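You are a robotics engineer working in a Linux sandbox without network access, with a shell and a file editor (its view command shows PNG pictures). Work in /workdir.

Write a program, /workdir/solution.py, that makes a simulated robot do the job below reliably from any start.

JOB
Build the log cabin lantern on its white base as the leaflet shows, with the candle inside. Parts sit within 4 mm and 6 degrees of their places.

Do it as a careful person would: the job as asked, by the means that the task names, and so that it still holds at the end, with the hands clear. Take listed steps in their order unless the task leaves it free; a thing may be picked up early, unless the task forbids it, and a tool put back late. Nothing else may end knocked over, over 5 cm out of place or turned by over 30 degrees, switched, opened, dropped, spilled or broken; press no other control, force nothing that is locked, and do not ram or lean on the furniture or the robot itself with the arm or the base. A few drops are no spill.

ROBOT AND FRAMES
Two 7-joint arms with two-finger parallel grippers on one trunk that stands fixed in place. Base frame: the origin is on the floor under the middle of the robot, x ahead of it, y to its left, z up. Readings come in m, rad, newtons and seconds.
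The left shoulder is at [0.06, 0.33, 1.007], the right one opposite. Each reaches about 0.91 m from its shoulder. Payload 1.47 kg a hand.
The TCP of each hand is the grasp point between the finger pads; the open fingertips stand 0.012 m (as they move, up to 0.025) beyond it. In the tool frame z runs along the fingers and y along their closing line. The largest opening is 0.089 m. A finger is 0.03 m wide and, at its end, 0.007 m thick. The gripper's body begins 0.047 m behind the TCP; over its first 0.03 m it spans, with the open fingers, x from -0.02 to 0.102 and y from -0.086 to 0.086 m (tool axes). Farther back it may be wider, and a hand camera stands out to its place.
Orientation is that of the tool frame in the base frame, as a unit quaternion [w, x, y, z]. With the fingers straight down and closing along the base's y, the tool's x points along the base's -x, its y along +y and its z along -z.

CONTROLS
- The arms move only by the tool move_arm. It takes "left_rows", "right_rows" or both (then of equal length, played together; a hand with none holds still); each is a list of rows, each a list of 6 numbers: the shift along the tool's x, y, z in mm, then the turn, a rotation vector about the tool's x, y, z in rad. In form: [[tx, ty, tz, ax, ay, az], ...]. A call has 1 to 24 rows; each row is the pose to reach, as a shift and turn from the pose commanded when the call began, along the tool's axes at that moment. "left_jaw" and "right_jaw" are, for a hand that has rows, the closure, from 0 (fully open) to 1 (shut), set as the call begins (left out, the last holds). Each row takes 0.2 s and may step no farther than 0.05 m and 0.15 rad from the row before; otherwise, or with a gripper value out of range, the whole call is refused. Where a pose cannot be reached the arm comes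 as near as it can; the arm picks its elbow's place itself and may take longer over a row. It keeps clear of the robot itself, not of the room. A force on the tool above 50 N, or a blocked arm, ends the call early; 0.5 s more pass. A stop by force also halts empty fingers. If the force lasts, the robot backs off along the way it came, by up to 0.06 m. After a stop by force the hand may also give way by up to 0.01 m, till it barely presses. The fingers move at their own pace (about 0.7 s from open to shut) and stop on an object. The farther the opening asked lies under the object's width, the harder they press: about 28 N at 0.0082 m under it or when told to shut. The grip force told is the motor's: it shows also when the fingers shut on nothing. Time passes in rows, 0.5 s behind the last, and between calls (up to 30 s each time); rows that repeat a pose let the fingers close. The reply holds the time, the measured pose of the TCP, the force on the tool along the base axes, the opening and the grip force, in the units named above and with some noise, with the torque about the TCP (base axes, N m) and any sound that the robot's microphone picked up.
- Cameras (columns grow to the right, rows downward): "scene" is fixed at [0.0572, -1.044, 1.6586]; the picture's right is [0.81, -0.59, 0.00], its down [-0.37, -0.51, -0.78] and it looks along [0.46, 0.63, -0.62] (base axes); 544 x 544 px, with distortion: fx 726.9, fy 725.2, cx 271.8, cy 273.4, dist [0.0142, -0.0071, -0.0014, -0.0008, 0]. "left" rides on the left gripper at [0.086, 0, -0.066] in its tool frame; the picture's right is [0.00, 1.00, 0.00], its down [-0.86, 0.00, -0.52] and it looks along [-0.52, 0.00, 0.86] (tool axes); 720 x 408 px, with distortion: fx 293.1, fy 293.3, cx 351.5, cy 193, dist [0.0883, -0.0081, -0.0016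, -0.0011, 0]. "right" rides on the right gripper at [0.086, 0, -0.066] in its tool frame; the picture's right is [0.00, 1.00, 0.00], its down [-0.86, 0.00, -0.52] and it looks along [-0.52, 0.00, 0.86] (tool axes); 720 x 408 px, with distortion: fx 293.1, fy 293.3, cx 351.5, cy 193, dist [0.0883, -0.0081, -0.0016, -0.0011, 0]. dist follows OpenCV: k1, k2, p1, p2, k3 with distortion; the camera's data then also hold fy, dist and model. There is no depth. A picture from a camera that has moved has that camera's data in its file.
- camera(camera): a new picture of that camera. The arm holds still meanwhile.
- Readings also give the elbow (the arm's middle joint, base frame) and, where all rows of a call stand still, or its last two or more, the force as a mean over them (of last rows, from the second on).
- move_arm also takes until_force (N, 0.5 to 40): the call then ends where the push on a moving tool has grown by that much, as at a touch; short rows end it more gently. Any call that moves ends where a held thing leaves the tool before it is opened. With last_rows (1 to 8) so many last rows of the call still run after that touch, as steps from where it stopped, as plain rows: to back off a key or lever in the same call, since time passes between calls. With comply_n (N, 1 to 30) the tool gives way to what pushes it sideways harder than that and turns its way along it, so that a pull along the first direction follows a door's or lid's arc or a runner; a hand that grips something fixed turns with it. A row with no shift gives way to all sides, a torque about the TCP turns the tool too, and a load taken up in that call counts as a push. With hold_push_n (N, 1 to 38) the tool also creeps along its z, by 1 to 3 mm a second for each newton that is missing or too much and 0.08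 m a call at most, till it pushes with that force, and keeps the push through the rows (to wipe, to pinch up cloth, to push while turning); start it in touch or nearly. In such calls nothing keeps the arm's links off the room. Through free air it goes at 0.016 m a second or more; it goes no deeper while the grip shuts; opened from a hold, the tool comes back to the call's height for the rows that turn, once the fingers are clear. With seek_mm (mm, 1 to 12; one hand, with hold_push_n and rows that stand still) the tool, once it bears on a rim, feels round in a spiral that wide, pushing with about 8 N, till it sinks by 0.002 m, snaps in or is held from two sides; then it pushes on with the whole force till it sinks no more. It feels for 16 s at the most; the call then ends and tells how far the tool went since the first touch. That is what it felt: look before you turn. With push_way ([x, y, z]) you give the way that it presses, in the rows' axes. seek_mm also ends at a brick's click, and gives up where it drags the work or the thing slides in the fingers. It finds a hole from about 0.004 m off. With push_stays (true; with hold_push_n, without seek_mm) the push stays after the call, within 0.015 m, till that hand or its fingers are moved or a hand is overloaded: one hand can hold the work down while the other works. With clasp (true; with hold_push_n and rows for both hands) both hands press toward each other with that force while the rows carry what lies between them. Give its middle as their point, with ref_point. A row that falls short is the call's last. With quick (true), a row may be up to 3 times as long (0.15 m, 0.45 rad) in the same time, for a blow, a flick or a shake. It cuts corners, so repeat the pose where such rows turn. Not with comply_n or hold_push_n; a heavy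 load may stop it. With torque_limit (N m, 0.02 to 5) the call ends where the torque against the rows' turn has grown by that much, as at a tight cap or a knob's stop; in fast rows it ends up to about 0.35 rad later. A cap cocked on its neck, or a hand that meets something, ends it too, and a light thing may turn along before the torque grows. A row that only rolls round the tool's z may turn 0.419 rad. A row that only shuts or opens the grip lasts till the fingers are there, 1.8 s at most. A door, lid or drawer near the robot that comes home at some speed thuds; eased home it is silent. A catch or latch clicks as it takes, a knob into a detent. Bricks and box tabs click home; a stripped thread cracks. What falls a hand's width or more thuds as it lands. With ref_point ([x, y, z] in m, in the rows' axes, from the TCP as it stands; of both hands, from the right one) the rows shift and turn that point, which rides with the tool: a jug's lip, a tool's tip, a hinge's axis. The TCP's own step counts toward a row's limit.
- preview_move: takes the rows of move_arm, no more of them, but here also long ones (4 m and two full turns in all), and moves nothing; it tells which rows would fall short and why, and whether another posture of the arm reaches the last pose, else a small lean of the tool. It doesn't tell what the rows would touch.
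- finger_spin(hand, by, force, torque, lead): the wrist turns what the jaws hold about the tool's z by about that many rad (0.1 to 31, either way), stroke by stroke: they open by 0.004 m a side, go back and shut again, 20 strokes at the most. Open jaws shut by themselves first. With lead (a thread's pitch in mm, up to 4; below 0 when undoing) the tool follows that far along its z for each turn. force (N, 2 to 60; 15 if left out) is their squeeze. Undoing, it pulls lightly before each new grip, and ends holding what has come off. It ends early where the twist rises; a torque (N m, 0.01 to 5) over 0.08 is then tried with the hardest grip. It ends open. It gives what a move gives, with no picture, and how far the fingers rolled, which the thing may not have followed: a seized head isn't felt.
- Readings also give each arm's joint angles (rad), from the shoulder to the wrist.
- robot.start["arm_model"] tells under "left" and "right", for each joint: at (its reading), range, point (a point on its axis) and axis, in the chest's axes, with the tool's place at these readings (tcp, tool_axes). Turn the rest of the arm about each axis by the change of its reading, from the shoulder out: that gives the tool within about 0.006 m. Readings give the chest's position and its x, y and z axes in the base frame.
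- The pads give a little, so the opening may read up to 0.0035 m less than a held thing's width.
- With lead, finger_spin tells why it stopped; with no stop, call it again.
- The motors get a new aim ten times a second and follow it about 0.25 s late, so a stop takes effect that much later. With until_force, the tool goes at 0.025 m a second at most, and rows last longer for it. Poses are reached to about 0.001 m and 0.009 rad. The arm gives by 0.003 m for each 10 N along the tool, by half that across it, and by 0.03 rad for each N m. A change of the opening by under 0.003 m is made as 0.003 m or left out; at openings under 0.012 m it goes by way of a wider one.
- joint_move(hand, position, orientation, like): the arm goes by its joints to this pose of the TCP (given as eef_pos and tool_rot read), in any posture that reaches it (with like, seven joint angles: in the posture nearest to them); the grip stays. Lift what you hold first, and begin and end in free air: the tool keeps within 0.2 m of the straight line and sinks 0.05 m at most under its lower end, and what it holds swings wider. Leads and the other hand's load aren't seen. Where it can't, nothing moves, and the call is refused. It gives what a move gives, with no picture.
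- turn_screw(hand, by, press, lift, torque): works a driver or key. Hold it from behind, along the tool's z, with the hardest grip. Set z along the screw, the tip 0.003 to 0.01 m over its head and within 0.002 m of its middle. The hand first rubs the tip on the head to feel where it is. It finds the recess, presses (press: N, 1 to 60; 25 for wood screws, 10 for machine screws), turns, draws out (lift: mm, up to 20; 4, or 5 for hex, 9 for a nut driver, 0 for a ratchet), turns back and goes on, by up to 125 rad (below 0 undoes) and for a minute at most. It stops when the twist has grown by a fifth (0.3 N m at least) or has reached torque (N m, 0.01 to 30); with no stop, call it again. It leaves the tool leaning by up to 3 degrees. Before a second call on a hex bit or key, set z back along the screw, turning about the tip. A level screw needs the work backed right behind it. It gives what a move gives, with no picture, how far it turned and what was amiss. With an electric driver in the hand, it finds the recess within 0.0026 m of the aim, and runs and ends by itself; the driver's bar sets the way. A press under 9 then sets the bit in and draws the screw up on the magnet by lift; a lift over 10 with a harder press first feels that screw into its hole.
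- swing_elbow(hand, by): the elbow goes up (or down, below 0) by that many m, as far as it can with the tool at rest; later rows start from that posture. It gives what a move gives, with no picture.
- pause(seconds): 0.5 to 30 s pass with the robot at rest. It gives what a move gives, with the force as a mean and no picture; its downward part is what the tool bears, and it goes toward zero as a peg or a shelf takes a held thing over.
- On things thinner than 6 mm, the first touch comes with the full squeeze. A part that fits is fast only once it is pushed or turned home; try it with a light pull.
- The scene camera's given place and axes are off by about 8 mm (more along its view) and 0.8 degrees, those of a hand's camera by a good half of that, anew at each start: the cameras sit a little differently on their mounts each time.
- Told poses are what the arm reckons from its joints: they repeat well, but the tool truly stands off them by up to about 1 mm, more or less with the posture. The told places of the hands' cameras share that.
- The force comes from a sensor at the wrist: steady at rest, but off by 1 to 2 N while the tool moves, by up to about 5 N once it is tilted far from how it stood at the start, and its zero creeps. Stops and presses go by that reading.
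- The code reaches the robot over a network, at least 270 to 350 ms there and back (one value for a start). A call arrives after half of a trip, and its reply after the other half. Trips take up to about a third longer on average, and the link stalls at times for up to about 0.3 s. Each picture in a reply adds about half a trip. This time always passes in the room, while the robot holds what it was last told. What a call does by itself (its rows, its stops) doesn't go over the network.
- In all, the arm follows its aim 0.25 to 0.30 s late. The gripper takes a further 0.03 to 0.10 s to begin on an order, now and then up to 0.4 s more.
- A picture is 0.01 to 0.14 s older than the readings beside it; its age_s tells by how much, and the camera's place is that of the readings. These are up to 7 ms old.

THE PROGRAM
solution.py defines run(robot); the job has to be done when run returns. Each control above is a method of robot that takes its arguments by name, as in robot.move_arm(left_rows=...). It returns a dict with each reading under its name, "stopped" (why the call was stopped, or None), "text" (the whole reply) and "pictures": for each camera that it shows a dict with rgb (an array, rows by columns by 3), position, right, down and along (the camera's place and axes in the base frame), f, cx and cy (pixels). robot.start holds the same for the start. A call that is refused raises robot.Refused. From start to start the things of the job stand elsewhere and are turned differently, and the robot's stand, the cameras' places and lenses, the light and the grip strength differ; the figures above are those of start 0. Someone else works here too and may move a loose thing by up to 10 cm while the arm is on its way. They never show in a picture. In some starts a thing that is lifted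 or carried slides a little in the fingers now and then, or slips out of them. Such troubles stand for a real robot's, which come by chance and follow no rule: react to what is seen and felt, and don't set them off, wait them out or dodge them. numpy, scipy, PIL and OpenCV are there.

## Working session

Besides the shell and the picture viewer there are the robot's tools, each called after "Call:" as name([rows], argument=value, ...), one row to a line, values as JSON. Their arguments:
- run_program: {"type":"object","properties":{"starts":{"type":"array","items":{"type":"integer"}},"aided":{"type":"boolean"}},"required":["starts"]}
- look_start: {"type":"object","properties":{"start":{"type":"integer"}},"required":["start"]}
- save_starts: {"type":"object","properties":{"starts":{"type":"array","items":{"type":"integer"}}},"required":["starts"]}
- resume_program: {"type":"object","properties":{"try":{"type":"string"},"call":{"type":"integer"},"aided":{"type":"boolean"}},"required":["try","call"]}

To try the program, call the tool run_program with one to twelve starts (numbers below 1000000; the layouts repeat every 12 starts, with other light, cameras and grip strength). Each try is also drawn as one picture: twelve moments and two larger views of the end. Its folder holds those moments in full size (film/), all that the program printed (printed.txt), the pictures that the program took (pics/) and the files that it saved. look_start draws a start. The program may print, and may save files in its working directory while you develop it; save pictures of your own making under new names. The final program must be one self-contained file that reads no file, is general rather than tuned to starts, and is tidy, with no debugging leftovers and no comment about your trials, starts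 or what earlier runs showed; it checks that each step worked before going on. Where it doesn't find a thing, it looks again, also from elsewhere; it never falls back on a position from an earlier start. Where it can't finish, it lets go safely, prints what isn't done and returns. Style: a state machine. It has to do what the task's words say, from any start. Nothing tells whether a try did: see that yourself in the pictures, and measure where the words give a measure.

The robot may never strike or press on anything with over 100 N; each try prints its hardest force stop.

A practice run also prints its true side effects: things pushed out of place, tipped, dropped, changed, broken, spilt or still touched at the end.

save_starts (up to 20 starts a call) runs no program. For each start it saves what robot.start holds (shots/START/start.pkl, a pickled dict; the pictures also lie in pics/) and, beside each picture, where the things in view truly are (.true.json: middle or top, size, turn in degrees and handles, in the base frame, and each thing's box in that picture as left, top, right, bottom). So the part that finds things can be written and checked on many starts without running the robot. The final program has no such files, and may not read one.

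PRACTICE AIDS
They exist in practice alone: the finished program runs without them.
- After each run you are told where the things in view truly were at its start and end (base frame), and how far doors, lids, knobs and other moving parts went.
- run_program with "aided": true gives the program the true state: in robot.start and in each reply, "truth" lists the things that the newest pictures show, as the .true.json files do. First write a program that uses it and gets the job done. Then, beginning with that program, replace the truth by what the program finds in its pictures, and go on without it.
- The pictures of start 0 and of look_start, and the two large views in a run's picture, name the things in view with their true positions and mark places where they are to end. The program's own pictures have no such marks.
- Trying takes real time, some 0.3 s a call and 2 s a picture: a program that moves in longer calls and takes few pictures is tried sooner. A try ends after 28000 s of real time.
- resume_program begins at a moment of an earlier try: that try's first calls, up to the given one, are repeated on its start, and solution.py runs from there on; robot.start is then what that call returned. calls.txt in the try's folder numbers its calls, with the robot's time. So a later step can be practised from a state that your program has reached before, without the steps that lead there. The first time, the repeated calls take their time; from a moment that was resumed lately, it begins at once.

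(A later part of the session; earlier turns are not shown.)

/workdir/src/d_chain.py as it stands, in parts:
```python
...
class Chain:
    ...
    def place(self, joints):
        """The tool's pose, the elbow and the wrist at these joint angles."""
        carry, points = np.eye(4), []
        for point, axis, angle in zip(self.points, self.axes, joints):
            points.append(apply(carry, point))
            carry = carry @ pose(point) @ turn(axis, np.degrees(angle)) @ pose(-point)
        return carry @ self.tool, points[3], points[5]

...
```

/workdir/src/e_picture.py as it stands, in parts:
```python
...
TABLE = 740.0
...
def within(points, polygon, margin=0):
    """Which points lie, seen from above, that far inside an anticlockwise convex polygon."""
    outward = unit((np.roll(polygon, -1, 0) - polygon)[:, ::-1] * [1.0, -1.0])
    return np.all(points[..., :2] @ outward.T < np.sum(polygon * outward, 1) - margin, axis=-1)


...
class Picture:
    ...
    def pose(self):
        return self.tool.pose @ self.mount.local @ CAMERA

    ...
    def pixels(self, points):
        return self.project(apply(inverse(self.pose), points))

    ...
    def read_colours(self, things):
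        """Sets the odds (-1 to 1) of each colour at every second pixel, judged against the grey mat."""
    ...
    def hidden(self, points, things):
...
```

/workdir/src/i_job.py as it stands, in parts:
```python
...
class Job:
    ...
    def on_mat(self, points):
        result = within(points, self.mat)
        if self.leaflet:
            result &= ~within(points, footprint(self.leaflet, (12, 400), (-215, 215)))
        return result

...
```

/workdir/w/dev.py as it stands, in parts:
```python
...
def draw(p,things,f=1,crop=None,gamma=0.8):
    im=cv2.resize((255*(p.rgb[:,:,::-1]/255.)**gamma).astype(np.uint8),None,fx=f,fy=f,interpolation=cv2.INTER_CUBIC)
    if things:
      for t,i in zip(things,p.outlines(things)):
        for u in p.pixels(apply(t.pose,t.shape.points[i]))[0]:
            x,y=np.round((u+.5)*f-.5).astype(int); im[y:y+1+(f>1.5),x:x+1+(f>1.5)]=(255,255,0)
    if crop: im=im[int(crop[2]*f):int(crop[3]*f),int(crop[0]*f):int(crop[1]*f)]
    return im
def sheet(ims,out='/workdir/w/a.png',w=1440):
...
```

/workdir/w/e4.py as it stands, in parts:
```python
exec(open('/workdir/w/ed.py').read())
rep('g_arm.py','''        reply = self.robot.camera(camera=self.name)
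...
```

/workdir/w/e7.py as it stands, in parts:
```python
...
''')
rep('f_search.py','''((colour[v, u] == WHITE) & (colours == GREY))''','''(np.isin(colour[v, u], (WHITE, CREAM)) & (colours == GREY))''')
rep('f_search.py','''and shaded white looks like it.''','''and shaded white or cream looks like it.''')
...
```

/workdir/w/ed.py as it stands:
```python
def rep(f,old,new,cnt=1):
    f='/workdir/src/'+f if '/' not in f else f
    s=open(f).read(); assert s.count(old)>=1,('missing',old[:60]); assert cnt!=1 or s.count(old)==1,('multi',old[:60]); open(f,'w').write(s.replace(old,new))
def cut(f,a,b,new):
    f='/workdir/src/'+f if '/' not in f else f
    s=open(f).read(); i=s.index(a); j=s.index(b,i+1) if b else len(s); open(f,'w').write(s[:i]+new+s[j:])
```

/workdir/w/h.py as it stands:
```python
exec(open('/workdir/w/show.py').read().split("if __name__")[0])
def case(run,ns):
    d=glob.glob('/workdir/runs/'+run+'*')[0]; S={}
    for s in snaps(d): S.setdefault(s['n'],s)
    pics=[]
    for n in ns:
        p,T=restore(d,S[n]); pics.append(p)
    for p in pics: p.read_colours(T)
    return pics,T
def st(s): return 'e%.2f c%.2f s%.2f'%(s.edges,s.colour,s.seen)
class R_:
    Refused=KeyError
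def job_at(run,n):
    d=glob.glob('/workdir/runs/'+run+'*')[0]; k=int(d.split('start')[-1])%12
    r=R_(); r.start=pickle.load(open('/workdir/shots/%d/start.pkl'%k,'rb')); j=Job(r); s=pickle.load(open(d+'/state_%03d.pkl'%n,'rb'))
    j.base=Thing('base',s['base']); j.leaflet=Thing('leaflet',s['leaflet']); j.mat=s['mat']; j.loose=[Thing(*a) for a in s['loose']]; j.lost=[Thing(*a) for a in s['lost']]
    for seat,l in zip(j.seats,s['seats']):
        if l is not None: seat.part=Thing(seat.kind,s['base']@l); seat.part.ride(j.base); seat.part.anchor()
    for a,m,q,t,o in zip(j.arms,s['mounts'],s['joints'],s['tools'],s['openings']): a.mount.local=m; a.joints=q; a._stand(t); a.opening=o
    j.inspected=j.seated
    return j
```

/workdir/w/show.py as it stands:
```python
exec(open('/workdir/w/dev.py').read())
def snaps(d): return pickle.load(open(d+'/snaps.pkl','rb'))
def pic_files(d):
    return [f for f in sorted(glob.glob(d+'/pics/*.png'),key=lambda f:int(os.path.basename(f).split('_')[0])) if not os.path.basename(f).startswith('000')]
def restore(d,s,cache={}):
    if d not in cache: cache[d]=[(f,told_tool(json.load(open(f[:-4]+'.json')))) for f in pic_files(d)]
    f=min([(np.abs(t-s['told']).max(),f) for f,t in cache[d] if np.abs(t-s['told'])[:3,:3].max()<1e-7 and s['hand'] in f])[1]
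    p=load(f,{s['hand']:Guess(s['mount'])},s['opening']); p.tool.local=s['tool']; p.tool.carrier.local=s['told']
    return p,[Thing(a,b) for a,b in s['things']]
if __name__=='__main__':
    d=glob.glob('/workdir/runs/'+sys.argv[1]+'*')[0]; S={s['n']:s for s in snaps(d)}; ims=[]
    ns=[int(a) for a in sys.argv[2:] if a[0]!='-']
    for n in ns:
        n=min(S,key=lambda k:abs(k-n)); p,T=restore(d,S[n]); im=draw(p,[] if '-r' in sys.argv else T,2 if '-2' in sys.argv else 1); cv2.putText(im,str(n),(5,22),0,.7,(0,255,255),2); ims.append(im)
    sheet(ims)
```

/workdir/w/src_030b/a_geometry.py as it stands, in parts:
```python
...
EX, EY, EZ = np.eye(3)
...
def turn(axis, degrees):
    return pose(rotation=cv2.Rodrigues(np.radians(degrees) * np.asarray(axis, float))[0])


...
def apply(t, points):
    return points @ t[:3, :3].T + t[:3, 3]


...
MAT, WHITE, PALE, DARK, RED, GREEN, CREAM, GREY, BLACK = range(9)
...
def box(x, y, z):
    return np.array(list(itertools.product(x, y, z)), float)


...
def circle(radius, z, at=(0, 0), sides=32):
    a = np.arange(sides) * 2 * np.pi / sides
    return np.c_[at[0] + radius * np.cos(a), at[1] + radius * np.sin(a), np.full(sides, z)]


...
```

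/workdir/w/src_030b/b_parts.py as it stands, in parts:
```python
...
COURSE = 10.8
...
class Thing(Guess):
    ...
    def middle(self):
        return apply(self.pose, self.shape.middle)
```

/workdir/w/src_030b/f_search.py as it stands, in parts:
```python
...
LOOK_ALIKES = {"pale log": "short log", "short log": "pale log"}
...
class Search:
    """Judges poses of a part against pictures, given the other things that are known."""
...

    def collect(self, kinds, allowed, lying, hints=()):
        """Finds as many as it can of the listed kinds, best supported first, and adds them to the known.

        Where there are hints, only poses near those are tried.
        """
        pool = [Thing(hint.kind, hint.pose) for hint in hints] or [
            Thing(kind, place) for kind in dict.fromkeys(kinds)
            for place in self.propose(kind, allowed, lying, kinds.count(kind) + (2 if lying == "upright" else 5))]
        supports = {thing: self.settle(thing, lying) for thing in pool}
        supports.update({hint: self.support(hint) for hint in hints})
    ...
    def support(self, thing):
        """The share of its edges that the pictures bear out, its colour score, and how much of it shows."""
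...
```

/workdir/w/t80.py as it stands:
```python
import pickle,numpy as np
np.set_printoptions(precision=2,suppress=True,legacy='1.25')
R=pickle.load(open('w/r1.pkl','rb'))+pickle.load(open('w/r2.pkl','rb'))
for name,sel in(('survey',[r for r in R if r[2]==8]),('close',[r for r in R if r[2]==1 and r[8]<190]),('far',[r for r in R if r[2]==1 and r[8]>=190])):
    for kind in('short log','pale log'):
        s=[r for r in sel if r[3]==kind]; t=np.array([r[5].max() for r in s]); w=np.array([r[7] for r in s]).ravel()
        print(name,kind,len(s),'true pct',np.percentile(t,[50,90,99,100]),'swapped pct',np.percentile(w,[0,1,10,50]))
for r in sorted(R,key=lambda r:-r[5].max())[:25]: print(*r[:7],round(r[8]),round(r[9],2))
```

```bash
cd /workdir; export OMP_NUM_THREADS=1; cat > w/e5.py <<'EOF'
exec(open('/workdir/w/ed.py').read())
rep('f_search.py','''    def collect(self, kinds, allowed, lying, hints=()):
''','''    def length_doubt(self, log, on_mat):
        """From -1 to 1: how clearly, against the mat, the pale colour goes on past an end of what is
        taken for a short log, or stops before an end of what is taken for a long one."""
        x, sign = (100, 1) if log.kind == "short log" else (80, -1)
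        points = apply(log.pose, box([*range(x - 9, x + 10, 3), *range(-x - 9, 10 - x, 3)], (-3, 0, 3), [COURSE]))
        total, seen = np.zeros((2, len(points)))
        for picture, (_, colour) in zip(self.pictures, self.drawn):
            eye, (pixels, inside) = picture.pose[:3, 3], picture.pixels(points)
            u, v = np.where(inside[:, None], pixels / 2 + 0.5, 0).astype(int).T
            ground = eye + (points - eye) * (eye[2] - TABLE) / np.maximum(eye[2] - points[:, 2:], 1)
            clear = inside & (colour[v, u] == MAT) & on_mat(ground) & (np.linalg.norm(points - eye, axis=1) < 550)
            total += sign * clear * picture.odds[PALE, v, u]
            seen += clear
        return np.max(total.reshape(2, -1).sum(1) / (seen.reshape(2, -1).sum(1) + 6))

    def collect(self, kinds, allowed, lying, hints=()):
''')
EOF
python3 w/e5.py; cat > w/t79.py <<'EOF'
exec(open('/workdir/w/h.py').read())
R=[]
for d in sorted(sum([glob.glob('/workdir/runs/'+a+'*') for a in sys.argv[2:]],[])):
    if not os.path.exists(d+'/snaps.pkl') or d[-8:] in('start109','start113'): continue
    S=snaps(d); groups=[S[:8]]+[[s] for s in S[8:] if s['n']>30 and s['n']<330]
    j=job_at(d.split('/')[-1],int(sorted(glob.glob(d+'/state_*'))[0][-7:-4]))
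    for g in groups:
        try: pics=[restore(d,s)[0] for s in g]
        except Exception as e: continue
        T=[Thing(a,b) for a,b in g[0]['things']]
        logs=[t for i,t in enumerate(T) if t.kind in LOOK_ALIKES and t.middle[2]<756 and i!=g[0]['held'] and any(p.pixels(t.middle[None])[1][0] for p in pics)]
        if not logs: continue
        for p in pics: p.read_colours(T)
        for t in logs:
            se=Search(pics,[o for o in T if o is not t]); s=se.length_doubt(t,j.on_mat)
            wrong=[se.length_doubt(Thing(LOOK_ALIKES[t.kind],t.pose@pose(x*EX)),j.on_mat) for x in(-20,20)]
            R.append((d[14:],g[0]['n'],len(g),t.kind,t.middle,np.array([s]),0,wrong,np.linalg.norm(pics[0].pose[:3,3]-t.middle),se.support(t).edges))
pickle.dump(R,open(sys.argv[1],'wb'))
EOF
(timeout 570 python3 w/t79.py w/r1.pkl 038 037 030_start10[0-3] & timeout 570 python3 w/t79.py w/r2.pkl 030_start10[4-7] 021 ; wait); python3 w/t80.py
```

```text
survey short log 53 true pct [0.   0.33 0.55 0.57] swapped pct [-0.57 -0.53 -0.06  0.79]
survey pale log 76 true pct [-0.93 -0.85 -0.78 -0.78] swapped pct [0.78 0.81 0.87 0.93]
close short log 168 true pct [0.   0.33 0.67 0.68] swapped pct [-0.68 -0.67  0.    0.  ]
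close pale log 261 true pct [0.   0.   0.   0.45] swapped pct [0.   0.   0.   0.77]
far short log 327 true pct [0.  0.  0.4 0.5] swapped pct [-0.5  -0.33  0.    0.  ]
far pale log 819 true pct [0. 0. 0. 0.] swapped pct [0.   0.   0.   0.75]
030_start103 178 1 short log [ 593.35 -351.02  750.43] [0.68] 0 167 0.8
038_start103 174 1 short log [ 593.87 -350.42  750.62] [0.68] 0 167 0.87
030_start100 168 1 short log [ 595.52 -406.29  750.34] [0.67] 0 158 0.84
030_start103 102 1 short log [ 593.53 -350.88  750.53] [0.67] 0 183 0.9
030_start103 193 1 short log [ 595.85 -416.35  750.63] [0.67] 0 171 0.82
038_start103 110 1 short log [ 593.85 -350.74  750.67] [0.67] 0 183 0.92
038_start103 190 1 short log [ 596.11 -416.08  750.85] [0.67] 0 172 0.82
030_start100 102 1 short log [ 595.52 -406.42  750.33] [0.63] 0 188 0.83
030_start100 183 1 short log [ 600.11 -339.16  750.47] [0.62] 0 153 0.86
030_start103 3 8 short log [ 592.94 -350.88  750.54] [0.57] 0 725 0.74
030_start103 87 1 short log [ 599.63 -295.76  750.42] [0.54] 0 167 0.76
030_start103 3 8 short log [ 595.4  -416.56  750.65] [0.53] 0 784 0.76
038_start103 6 8 short log [ 595.77 -416.26  750.98] [0.51] 0 784 0.61
038_start103 94 1 short log [ 599.9  -295.65  750.44] [0.5] 0 167 0.81
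038_start112 180 1 short log [ 596.07 -405.22  750.67] [0.5] 0 162 0.81
030_start106 46 1 short log [ 589.41 -286.8   750.65] [0.5] 0 525 0.43
030_start106 85 1 short log [ 589.22 -287.    750.67] [0.5] 0 524 0.42
030_start107 3 8 short log [ 585.65 -288.26  750.48] [0.5] 0 671 0.57
030_start103 143 1 pale log [807.33 228.84 749.94] [0.45] 0 159 0.37
030_start107 97 1 short log [ 600.16 -233.4   750.4 ] [0.43] 0 155 0.78
037_start107 123 1 short log [ 600.07 -233.62  750.46] [0.41] 0 155 0.75
037_start107 119 1 short log [ 585.92 -288.05  750.5 ] [0.4] 0 508 0.47
038_start112 113 1 short log [ 596.25 -405.3   750.69] [0.4] 0 198 0.77
030_start107 93 1 short log [ 586.24 -287.85  750.44] [0.4] 0 512 0.45
030_start100 3 8 short log [ 595.2  -406.27  750.5 ] [0.39] 0 772 0.72
```

```bash
cd /workdir; export OMP_NUM_THREADS=1; cat > w/t82.py <<'EOF'
exec(open('/workdir/w/h.py').read())
ims=[]
for run,n in(('038_start103',174),('030_start100',168),('030_start106',46),('030_start103',143)):
    pics,T=case(run,[n]); d=glob.glob('/workdir/runs/'+run)[0]; j=job_at(run,int(sorted(glob.glob(d+'/state_*'))[0][-7:-4])); p=pics[0]; im=draw(p,T)
    print(j.mat.tolist())
    for a,b in zip(j.mat,np.roll(j.mat,1,0)):
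        u,ins=p.pixels(np.c_[np.linspace(a,b,300),np.full(300,TABLE)])
        for x,y in u[ins]: cv2.circle(im,(int(x),int(y)),1,(0,0,255),-1)
    for t in T:
        if t.kind in LOOK_ALIKES:
            x=100 if t.kind=='short log' else 80
            u,ins=p.pixels(apply(t.pose,box([*range(x - 9, x + 10, 3), *range(-x - 9, 10 - x, 3)], (-3, 0, 3), [COURSE])))
            for x,y in u[ins]: cv2.circle(im,(int(x),int(y)),1,(255,0,255),-1)
    ims.append(im)
sheet(ims)
EOF
python3 w/t82.py
```

```text
[[488, 380], [480, -472], [500, -672], [508, -680], [788, -680], [988, -676], [996, -668], [1176, -312], [1156, 232], [1000, 568], [992, 576], [508, 576], [496, 564]]
[[1172, -312], [1044, 356], [996, 560], [992, 568], [984, 576], [800, 580], [508, 580], [500, 572], [484, 380], [480, -440], [480, -444], [500, -672], [508, -680], [536, -684], [984, -684], [992, -676]]
[[1008, 572], [1000, 580], [792, 584], [520, 584], [512, 580], [504, 572], [500, 560], [496, 384], [488, -456], [500, -672], [508, -680], [516, -684], [668, -684], [980, -680], [992, -668], [1168, -312], [1168, -308], [1060, 356], [1012, 564]]
[[488, 384], [480, -472], [500, -672], [508, -680], [832, -680], [988, -676], [996, -668], [1172, -320], [1172, -308], [1160, 228], [1000, 568], [992, 576], [504, 576], [496, 568]]
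```

View /workdir/w/a.png

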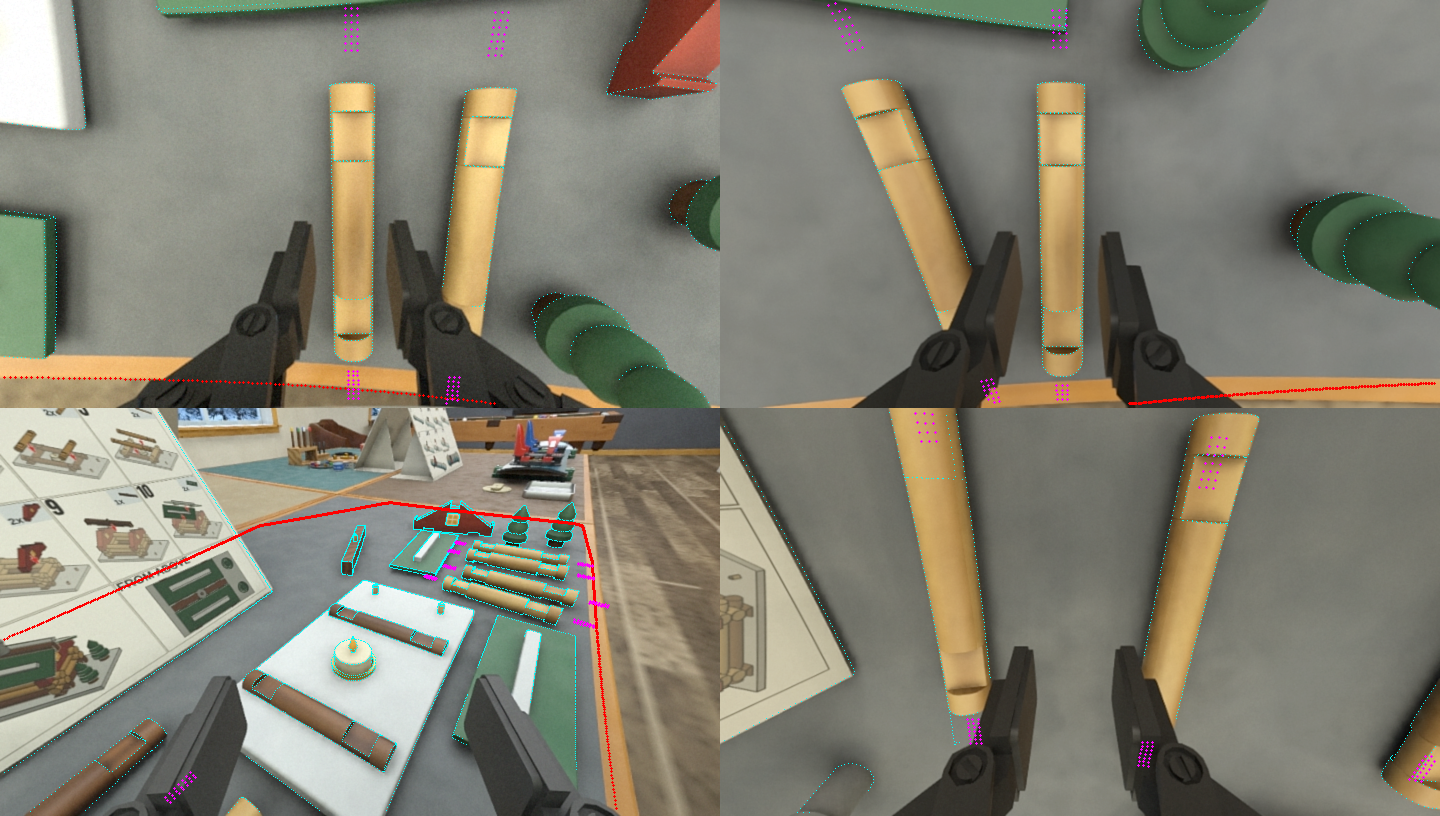

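```bash
cd /workdir; export OMP_NUM_THREADS=1; cat > w/e6.py <<'EOF'
exec(open('/workdir/w/ed.py').read())
cut('f_search.py','    def length_doubt(','    def collect(','''    def _goes_on(self, place, mat):
        """From -1 to 1: whether, against the bare mat, pale wood shows past the end of a short log at this place."""
        points, odds = apply(place, box(range(80, 111, 3), (-3, 0, 3), [COURSE])), []
        for picture in self.pictures:
            eye, (pixels, inside) = picture.pose[:3, 3], picture.pixels(points)
            ground = eye + (points - eye) * (eye[2] - TABLE) / np.maximum(eye[2] - points[:, 2:], 1)
            inside &= within(ground, mat, 25) & ~picture.hidden(ground, [Thing("short log", place), *self.known])
            u, v = (pixels[inside] / 2 + 0.5).astype(int).T
            odds.extend(picture.odds[PALE, v, u])
        return sum(odds) / (len(odds) + 8)

    def length_doubt(self, thing, mat):
        """Whether a pale log shows to be longer or shorter than its kind is."""
        ends = (thing.pose, thing.pose @ turn(EZ, 180))
        if thing.kind == "short log":
            return max(self._goes_on(end, mat) for end in ends)
        return max(-self._goes_on(end @ pose(-20 * EX), mat) for end in ends)

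''')
EOF
python3 w/e6.py; sed -i 's/j.on_mat/j.mat/g' w/t79.py
(timeout 570 python3 w/t79.py w/r1.pkl 038 037 030_start10[0-3] & timeout 570 python3 w/t79.py w/r2.pkl 030_start10[4-7] 021 ; wait); python3 w/t80.py
```

```text
survey short log 53 true pct [-0.27  0.    0.    0.  ] swapped pct [ 0.   0.  -0.   0.8]
survey pale log 76 true pct [-0.94 -0.73  0.    0.  ] swapped pct [0.   0.   0.86 0.94]
close short log 168 true pct [0.   0.   0.   0.11] swapped pct [-0.11  0.   -0.   -0.  ]
close pale log 261 true pct [-0.11  0.    0.    0.22] swapped pct [0.   0.   0.   0.75]
far short log 327 true pct [0. 0. 0. 0.] swapped pct [ 0.   -0.    0.    0.43]
far pale log 819 true pct [-0.44  0.   -0.    0.  ] swapped pct [0.   0.   0.   0.69]
030_start103 143 1 pale log [807.33 228.84 749.94] [0.22] 0 159 0.37
021_start30 87 1 short log [ 609.74 -290.65  750.36] [0.11] 0 157 0.86
030_start100 3 8 short log [ 574.18 -281.36  750.28] [0.] 0 658 0.61
030_start100 39 1 pale log [706.46 234.24 750.34] [-0.] 0 389 0.55
030_start100 47 1 pale log [751.55 234.32 750.31] [-0.] 0 191 0.69
030_start100 47 1 pale log [546.06 214.05 750.44] [-0.] 0 186 0.91
030_start100 47 1 pale log [706.48 234.09 750.34] [-0.] 0 170 0.93
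030_start100 47 1 pale log [596.97 236.68 750.45] [-0.] 0 167 0.94
030_start100 80 1 pale log [706.74 234.44 750.37] [-0.] 0 373 0.82
030_start100 84 1 short log [ 574.43 -281.33  750.36] [0.] 0 505 0.47
030_start100 87 1 short log [ 595.74 -406.35  750.39] [0.] 0 240 0.45
030_start100 87 1 short log [ 574.67 -281.41  750.35] [0.] 0 177 0.75
030_start100 87 1 short log [ 600.37 -339.03  750.48] [0.] 0 194 0.86
030_start100 93 1 pale log [751.1  234.1  750.32] [-0.] 0 255 0.9
030_start100 93 1 pale log [706.39 233.9  750.35] [-0.] 0 262 0.87
030_start100 99 1 pale log [751.26 233.75 750.3 ] [-0.] 0 254 0.9
030_start100 99 1 pale log [706.55 233.57 750.31] [-0.] 0 261 0.86
030_start100 102 1 short log [ 595.52 -406.42  750.33] [0.] 0 188 0.83
030_start100 102 1 short log [ 574.66 -281.48  750.31] [0.] 0 153 0.86
030_start100 102 1 short log [ 600.41 -339.04  750.52] [0.] 0 153 0.93
030_start100 117 1 pale log [706.68 233.89 750.31] [-0.] 0 389 0.8
030_start100 143 1 pale log [706.34 234.27 750.33] [-0.] 0 148 0.56
030_start100 143 1 pale log [597.78 236.26 750.43] [-0.] 0 207 0.87
030_start100 161 1 pale log [706.81 234.48 750.32] [-0.] 0 373 0.87
030_start100 168 1 short log [ 595.52 -406.29  750.34] [0.] 0 158 0.84
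```

```bash
cd /workdir && wc -l src/* && cat src/f_search.py
```

```text
   220 src/a_geometry.py
   137 src/b_parts.py
   173 src/c_holds.py
   132 src/d_chain.py
   239 src/e_picture.py
   373 src/f_search.py
    88 src/g_arm.py
   360 src/h_plan.py
   693 src/i_job.py
  2415 total


# --------------------------------------------------------------------------------------
# Finding parts in pictures
# --------------------------------------------------------------------------------------

FARTHEST = 965  # no hand reaches a part whose middle lies farther ahead
LOOK_ALIKES = {"pale log": "short log", "short log": "pale log"}


def ground_votes(pictures, colour):
    """A grid over the table, and in how many pictures each cell has this colour."""
    cells = np.mgrid[200:1400:4, -1100:1100:4].transpose(1, 2, 0)
    votes = np.zeros(cells.shape[:2], int)
    for picture in pictures:
        pixels, inside = picture.pixels(np.dstack([cells, np.full(votes.shape, TABLE)]))
        u, v = (pixels[inside] / 2).astype(int).T
        votes[inside] += picture.odds[colour, v, u] > 0.5
    return cells, votes


def largest_patch(cells, chosen, counted):
    """The convex outline of the connected patch of chosen cells that has most counted ones."""
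    labels, _ = ndimage.label(ndimage.binary_opening(chosen, iterations=2))
    sizes = np.bincount(labels[counted & (labels > 0)], minlength=1)
    if sizes.max() < 300:
        return None
    points = cells[labels == sizes.argmax()]
    return points[ConvexHull(points).vertices]


def find_mat(pictures):
    cells, votes = ground_votes(pictures, MAT)
    return largest_patch(cells, votes > 0, within(cells, WORK_AREA))


def find_leaflet(pictures, mat, known):
    """The leaflet, from the foot of the cream patch that hides the mat in every picture."""
    cells, cream = ground_votes(pictures, CREAM)
    hidden = (ground_votes(pictures, MAT)[1] < cream / 2) & within(cells, mat)
    outline = largest_patch(cells, ndimage.binary_closing(hidden, iterations=3), cream > 0)
    if outline is None:
        return None
    outline = cv2.approxPolyDP(outline[:, None].astype(np.int32), 10, True)[:, 0]
    sides = np.roll(outline, -1, 0) - outline
    foot = sides[:, 1].argmin()
    slant = np.degrees(np.arctan2(sides[foot, 0], -sides[foot, 1]))
    leaflet = Thing("leaflet", pose((*(outline[foot] + sides[foot] / 2), TABLE)) @ turn(EZ, slant))
    places = np.array([leaflet.pose @ pose(y * EY) for y in range(-200, 201, 4)])
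    scores, seen = Search(pictures, known).colour_score(leaflet.shape, places, 2500)
    leaflet.put(places[np.argmax(scores * seen)])
    fit(pictures, [leaflet], {leaflet: spread((10, 10, 0.1), (0.1, 0.1, 3))}, (12, 8, 5, 4, 3), known)
    return leaflet


def find_base(pictures, mat):
    search = Search(pictures, [])
    for _ in range(4):
        bases = [Thing("base", place) for place in search.propose("base", lambda p: within(p, mat), "upright")]
        bases += [Thing("base", base.pose @ turn(EZ, 180)) for base in bases]
        for base in bases:
            fit(pictures, [base], {base: spread((20, 20, 0.1), (0.02, 0.02, 10))}, (30, 30, 20, 12, 8, 6))
        scores = [search.colour_score(base.shape, base.pose[None], 600)[0][0] for base in bases]
        if max(scores, default=0) > 0.55:
            return bases[np.argmax(scores)]
    return None


def cells_of(points):
    """The cells of a height map that lie under the points."""
    return tuple(np.clip((points[..., i] + 800 * i) // 2, 0, 799).astype(int) for i in (0, 1))


def height_map(things):
    heights = np.full((800, 800), TABLE)
    for thing in things:
        points = apply(thing.pose, np.vstack([thing.shape.skin, thing.shape.points]))
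        np.maximum.at(heights, cells_of(points), points[:, 2])
    return heights


def at_rest(thing, others):
    """Whether the table and the other things bear a thing that lies like this."""
    points = apply(thing.pose, thing.shape.cloud)
    gaps = points[:, 2] - TABLE
    for other in others:
        if np.linalg.norm(other.middle - thing.middle) < other.shape.radius + thing.shape.radius:
            gaps = np.minimum(gaps, other.shape.distance(apply(inverse(other.pose), points)))
    contacts = points[gaps < max(gaps.min(), 0) + 1.5] - apply(thing.pose, thing.shape.skin.mean(0))
    return abs(gaps.min()) < 4.5 and (contacts @ circle(1, 0).T).max(0).min() > -5


def find_mount(picture):
    """Sets how far the camera is shifted on its hand, from the open fingers in its picture."""
    fingers = Thing("fingers", picture.tool.pose, Shape(hand_solids(WIDEST)[:4]))
    robot, picture.robot = picture.robot, []
    fit([picture], [fingers], {picture.mount: spread(4, 0.01)}, (40, 30, 20, 12, 8, 4, 3))
    picture.robot, picture.mount.nominal = robot, picture.mount.local


class Search:
    """Judges poses of a part against pictures, given the other things that are known."""

    chance = np.random.default_rng(0)

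    def __init__(self, pictures, known):
        self.pictures, self.known = pictures, list(known)
        self.drawn = [picture.render(known)[:2] for picture in pictures]

    def add(self, thing):
        self.known.append(thing)
        for picture, (depth, colour) in zip(self.pictures, self.drawn):
            new_depth, new_colour, _ = picture.render([thing])
            colour[new_depth < depth] = new_colour[new_depth < depth]
            np.minimum(depth, new_depth, out=depth)

    def colour_score(self, shape, poses, count=160):
        """How well each pose's skin matches unexplained colour, and how many views' worth of it shows.

        Grey stands out from the mat only where it faces up, and shaded white or cream looks like it.
        """
        skin, facing, colours = shape.skin[:count], shape.facing[:count], shape.colours[:count]
        total, seen = np.zeros((2, len(poses)))
        for picture, (depth, colour) in zip(self.pictures, self.drawn):
            into = (inverse(picture.pose) @ poses).astype(np.float32)
            middles = into[:, :3, :3] @ shape.middle + into[:, :3, 3]
            near = np.flatnonzero(np.all(np.abs(middles[:, :2]) < middles[:, 2:] * [1.2, 0.7] + shape.radius, 1))
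            turns = into[near, :3, :3].transpose(0, 2, 1)
            points = skin.astype(np.float32) @ turns + into[near, None, :3, 3]
            area = np.maximum(-np.sum(facing.astype(np.float32) @ turns * unit(points), 2), 0)
            area *= (colours != GREY) | (poses[near, 2, :3] @ facing.T > 0.4)
            pixels, inside = picture.project(points)
            u, v = np.where(inside[..., None], pixels / 2 + 0.5, 0).astype(int).transpose(2, 0, 1)
            gap, odds = depth[v, u] - points[..., 2], picture.odds[colours, v, u]
            explained = (colour[v, u] == colours) | (np.isin(colour[v, u], (WHITE, CREAM)) & (colours == GREY))
            odds = np.where(explained, np.where(gap < 6, -0.5, np.minimum(odds, 0.4)), odds)
            share = area * inside * (gap > -4) / (area.sum(1, keepdims=True) + 1e-6)
            total[near] += np.sum(share * odds, 1)
            seen[near] += share.sum(1)
        return total / (seen + 0.15), seen

    @staticmethod
    def _lay(shape, poses, relief):
        """Raises or lowers each pose till the part touches the height map.

        Gives the poses, and by how far each one's middle overhangs what would bear it.
        """
        points = shape.cloud[::len(shape.cloud) // 300 + 1] @ poses[:, :3, :3].transpose(0, 2, 1)
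        gaps = points[..., 2] + poses[:, 2:3, 3] - relief[cells_of(points + poses[:, None, :3, 3])]
        poses = poses.copy()
        poses[:, 2, 3] -= gaps.min(1)
        points -= (poses[:, :3, :3] @ shape.skin.mean(0))[:, None]
        slack = 6 * (gaps - gaps.min(1, keepdims=True))
        borne = np.min([(points @ way - slack).max(1) for way in circle(1, 0, sides=12)], axis=0)
        return poses, np.maximum(-borne - 5, 0)

    def _scatter(self, kind, count, lying):
        """Random poses that put a point of the part on a pixel of its colour."""
        shape, chance, rays = shape_of(kind), self.chance, []
        for picture, (depth, colour) in zip(self.pictures, self.drawn):
            spots = (picture.odds[shape.colour] > 0.6) & (colour != BLACK) & (colour != shape.colour)
            spots &= (colour == MAT) | (lying == "piled")
            ways = picture.rays[ndimage.binary_erosion(spots)] @ picture.pose[:3, :3].T
            rays.append(np.c_[np.tile(picture.pose[:3, 3], (len(ways), 1)), ways][ways[:, 2] < -0.2])
        rays = np.vstack(rays)
        if not len(rays):
            return np.zeros((0, 4, 4))
        eyes, ways = np.split(chance.choice(rays, count), 2, axis=1)
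        poses = from_twists(chance.uniform(0, 2 * np.pi, (count, 1)) * np.r_[0, 0, 0, EZ])
        if lying == "piled":
            tilts = chance.normal(size=(count, 6)) * spread(0, (40, 40, 0)) * chance.random((count, 1)) ** 2
            poses = poses @ from_twists(tilts)
        if lying != "upright":
            fallen = chance.random(count) < (0.6 if lying == "piled" else 1)
            poses[fallen] = poses[fallen] @ chance.choice(rests_of(kind), fallen.sum())
        poses[:, 2, 3] += TABLE + (lying == "piled") * 160 * chance.random(count) ** 1.5
        anchors = chance.choice(shape.skin[shape.colours == shape.colour], count)
        anchors = np.einsum("nij,nj->ni", poses[:, :3, :3], anchors) + poses[:, :3, 3]
        poses[:, :3, 3] += eyes + ways * (anchors[:, 2:] - eyes[:, 2:]) / ways[:, 2:] - anchors
        return poses

    def propose(self, kind, allowed, lying, count=4):
        """The best few distinct poses by colour, among those whose middles `allowed` accepts.

        A part may be sought lying "upright" or "fallen" on the table, or "piled" on anything.
        """
        shape, piled = shape_of(kind), lying == "piled"
        relief = ndimage.grey_erosion(ndimage.grey_closing(height_map(self.known), 5), 2) if piled else None

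        def judge(poses, samples):
            poses, overhangs = self._lay(shape, poses, relief) if piled else (poses, 0)
            middles = poses[:, :3, :3] @ shape.middle + poses[:, :3, 3]
            refused = ~allowed(middles) | (middles[:, 0] > FARTHEST)
            scores, seen = self.colour_score(shape, poses, samples)
            return poses, scores * seen / (seen + 0.5 * piled + 1e-6) - overhangs / 200 - refused

        poses = self._scatter(kind, 200000 if piled else 20000, lying)
        middles = poses[:, :3, :3] @ shape.middle + poses[:, :3, 3]
        chosen = allowed(middles) & (middles[:, 0] < FARTHEST)
        if piled:
            highest = ndimage.maximum_filter(relief, int(shape.radius))[cells_of(middles)]
            chosen &= highest > np.maximum(middles[:, 2] - 40, TABLE)
        poses = poses[chosen][:{"upright": 700, "fallen": 1500, "piled": 12000}[lying]]
        if not len(poses):
            return []
        poses, scores = judge(poses, 80)
        freedom = np.r_[1, 1, 0, np.array([2 * piled, 2 * piled, 1]) / shape.radius] * np.sqrt(shape.radius / 80)
        for size, keep in ((14, 24), (12, 20), (10, 16), (7, 12), (5, 8), (3, 5), (2, 3), (1.2, 2)) * (1 + piled):
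            poses = self._distinct(shape, poses, scores, (keep + count) * (1 + 2 * piled))
            moves = from_twists((self.chance.normal(size=(len(poses), 16, 6)) * size * freedom
                                 * (np.arange(16) > 0)[:, None]).reshape(-1, 6))
            poses = np.repeat(poses, 16, axis=0)
            middles = poses[:, :3, :3] @ shape.middle + poses[:, :3, 3]
            moves[:, :3, 3] += middles - np.einsum("nij,nj->ni", moves[:, :3, :3], middles)
            poses, scores = judge(moves @ poses, 160)
        return list(self._distinct(shape, poses[scores > 0.05], scores[scores > 0.05], count))

    @staticmethod
    def _distinct(shape, poses, scores, count):
        poses = poses[np.argsort(-scores)]
        marks = np.c_[poses[:, :3, :3] @ shape.middle + poses[:, :3, 3], 25 * poses[:, :3, 2], 25 * poses[:, 2, 0]]
        chosen, left = [], np.arange(len(poses))
        while len(left) and len(chosen) < count:
            chosen.append(left[0])
            left = left[np.linalg.norm(marks[left] - marks[left[0]], axis=1) > 6 + shape.radius / 4]
        return poses[chosen]

    def align(self, thing, sizes, pivot=None):
        """Moves a thing, by up to about twice these sizes of twist about a pivot, onto edges and colour."""
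        shape, views = thing.shape, []
        pivot = pose(shape.middle) if pivot is None else pivot
        for picture in self.pictures:
            index = picture.outlines([thing], self.known)[0]
            lengthwise = np.abs(shape.tangents[index, 0]) > 0.999
            index = np.r_[index[lengthwise][:50], index[~lengthwise][:70]]
            if len(index) > 10:
                ends = apply(thing.pose, shape.points[index] + 0.5 * np.array([[[0]], [[1]]]) * shape.tangents[index])
                x, y = unit(np.diff(picture.pixels(ends)[0], axis=0)[0]).T
                views.append((picture, shape.points[index], np.c_[y * y - x * x, -2 * x * y]))
        if not views:
            return
        twists = np.zeros((1, 6))
        for scale, children, keep in ((1, 500, 12), (0.4, 30, 8), (0.2, 30, 4), (0.1, 30, 2), (0.04, 40, 1)):
            steps = self.chance.normal(size=(len(twists), children, 6)) * (np.arange(children) > 0)[:, None]
            twists = (twists[:, None] + steps * scale * sizes).reshape(-1, 6)
            poses = thing.pose @ pivot @ from_twists(twists) @ inverse(pivot)
            edges = 0
            for picture, points, directions in views:
                into = inverse(picture.pose) @ poses
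                pixels = picture.project(points @ into[:, :3, :3].transpose(0, 2, 1) + into[:, None, :3, 3])[0]
                edges += np.sum(cv2.remap(picture.grain, pixels.astype(np.float32), None, cv2.INTER_LINEAR)
                                * directions, axis=(1, 2))
            scores = edges / sum(len(view[1]) for view in views) + 0.7 * self.colour_score(shape, poses)[0]
            scores -= 0.006 * np.sum((twists / np.maximum(sizes, 1e-6)) ** 2, 1)
            best = np.argsort(-scores)[:keep]
            twists = twists[best]
        thing.put(poses[best[0]])

    def settle(self, thing, lying):
        """Sharpens a rough pose and gives its support."""
        if lying == "piled":
            self.align(thing, spread(3, (10, 3, 3)))
        elif lying == "upright":
            self.align(thing, spread((4, 2, 0), (0, 0, 2)))
        else:
            self.align(thing, spread(1.5, (6, 1.5, 1.5)))
        sizes = spread((2, 2, 0.2), (0.1, 0.1, 2)) if lying == "upright" else spread(1.5, (8, 2, 2))
        fit(self.pictures, [thing], {thing: sizes}, (3, 2, 1.5), self.known)
        return self.support(thing)

    def find_roll(self, log):
        """A log can lie rolled by any angle: sets the one at which its ends and notches match best."""
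        def score(trial):
            total = 0
            for picture in self.pictures:
                index = picture.outlines([trial], self.known)[0]
                index = index[np.abs(trial.shape.points[index, 0]) > trial.shape.radius - 40]
                if len(index) > 3:
                    _, _, offsets, weights = picture.match(trial, index, 2)
                    total += np.sum(weights * np.exp(-(offsets / 0.9) ** 2) - 0.25)
            return total

        trials = [log]
        for roll in range(0, 180, 10):
            trials.append(Thing(log.kind, pose(-COURSE * EZ)))
            axis = trials[-1].carrier = Guess(log.pose @ pose(COURSE * EZ) @ turn(EX, roll))
            fit(self.pictures, trials[-1:], {axis: spread(1, (4, 0.5, 0.5))}, (3, 2, 1.5), self.known)
        alike = np.array([abs(trial.pose[:3, 2] @ log.pose[:3, 2]) > 0.99 for trial in trials])
        best = np.argmax([score(trial) for trial in trials] + 8 * alike)
        if not alike[best]:
            log.put(trials[best].pose)

    def _goes_on(self, place, mat):
        """From -1 to 1: whether, against the bare mat, pale wood shows past the end of a short log at this place."""
        points, odds = apply(place, box(range(80, 111, 3), (-3, 0, 3), [COURSE])), []
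        for picture in self.pictures:
            eye, (pixels, inside) = picture.pose[:3, 3], picture.pixels(points)
            ground = eye + (points - eye) * (eye[2] - TABLE) / np.maximum(eye[2] - points[:, 2:], 1)
            inside &= within(ground, mat, 25) & ~picture.hidden(ground, [Thing("short log", place), *self.known])
            u, v = (pixels[inside] / 2 + 0.5).astype(int).T
            odds.extend(picture.odds[PALE, v, u])
        return sum(odds) / (len(odds) + 8)

    def length_doubt(self, thing, mat):
        """Whether a pale log shows to be longer or shorter than its kind is."""
        ends = (thing.pose, thing.pose @ turn(EZ, 180))
        if thing.kind == "short log":
            return max(self._goes_on(end, mat) for end in ends)
        return max(-self._goes_on(end @ pose(-20 * EX), mat) for end in ends)

    def collect(self, kinds, allowed, lying, hints=()):
        """Finds as many as it can of the listed kinds, best supported first, and adds them to the known.

        Where there are hints, only poses near those are tried.
        """
        pool = [Thing(hint.kind, hint.pose) for hint in hints] or [
            Thing(kind, place) for kind in dict.fromkeys(kinds)
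            for place in self.propose(kind, allowed, lying, kinds.count(kind) + (2 if lying == "upright" else 5))]
        supports = {thing: self.settle(thing, lying) for thing in pool}
        supports.update({hint: self.support(hint) for hint in hints})
        wanted, found = list(kinds), []
        for thing in sorted(supports, key=lambda t: -supports[t].worth):
            if not (supports[thing].convinces(0.1) and self.support(thing).convinces(0.1)):
                continue
            rivals = {thing: self.support(thing)}
            if LOOK_ALIKES.get(thing.kind) in wanted:
                for x in (-20, 20):
                    rival = Thing(LOOK_ALIKES[thing.kind], thing.pose @ pose(x * EX))
                    rivals[rival] = self.settle(rival, lying)
            if lying == "upright":
                rivals = {t: s for t, s in rivals.items() if allowed(apply(t.pose, 0.9 * t.shape.corners)).all()}
            else:
                rivals = {t: s for t, s in rivals.items() if at_rest(t, self.known)}
            best = max(rivals, key=lambda t: rivals[t].worth, default=None)
            if best and best.kind in wanted and rivals[best].convinces():
                if best.kind.endswith("log"):
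                    self.find_roll(best)
                wanted.remove(best.kind)
                found.append(best)
                self.add(best)
        return found

    def support(self, thing):
        """The share of its edges that the pictures bear out, its colour score, and how much of it shows."""
        hits, counts = np.zeros(2), np.zeros(2)
        for picture in self.pictures:
            index = picture.outlines([thing], self.known)[0]
            if len(index) > 5:
                _, _, offsets, weights = picture.match(thing, index, 2)
                lengthwise = (np.abs(thing.shape.tangents[index, 0]) > 0.999).astype(int)
                hits += np.bincount(lengthwise, np.minimum(2 * weights, 1) * (np.abs(offsets) < 0.9), 2)
                counts += np.bincount(lengthwise, minlength=2)
        share = np.min((hits + 10 * hits.sum() / (counts.sum() + 10)) / (counts + 10))
        colour, seen = self.colour_score(thing.shape, thing.pose[None], 600)
        return Support(share, colour[0], seen[0])


@dataclass
class Support:
    edges: float
    colour: float
    seen: float

    @property
    def worth(self):
        return self.edges + 0.5 * self.colour

    def convinces(self, grace=0.0):
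        return self.edges + grace >= 0.45 and self.worth + grace >= 0.75 and self.seen > 0.3

    @property
    def absent(self):
        return self.seen > 0.2 and self.worth < 0.5
```

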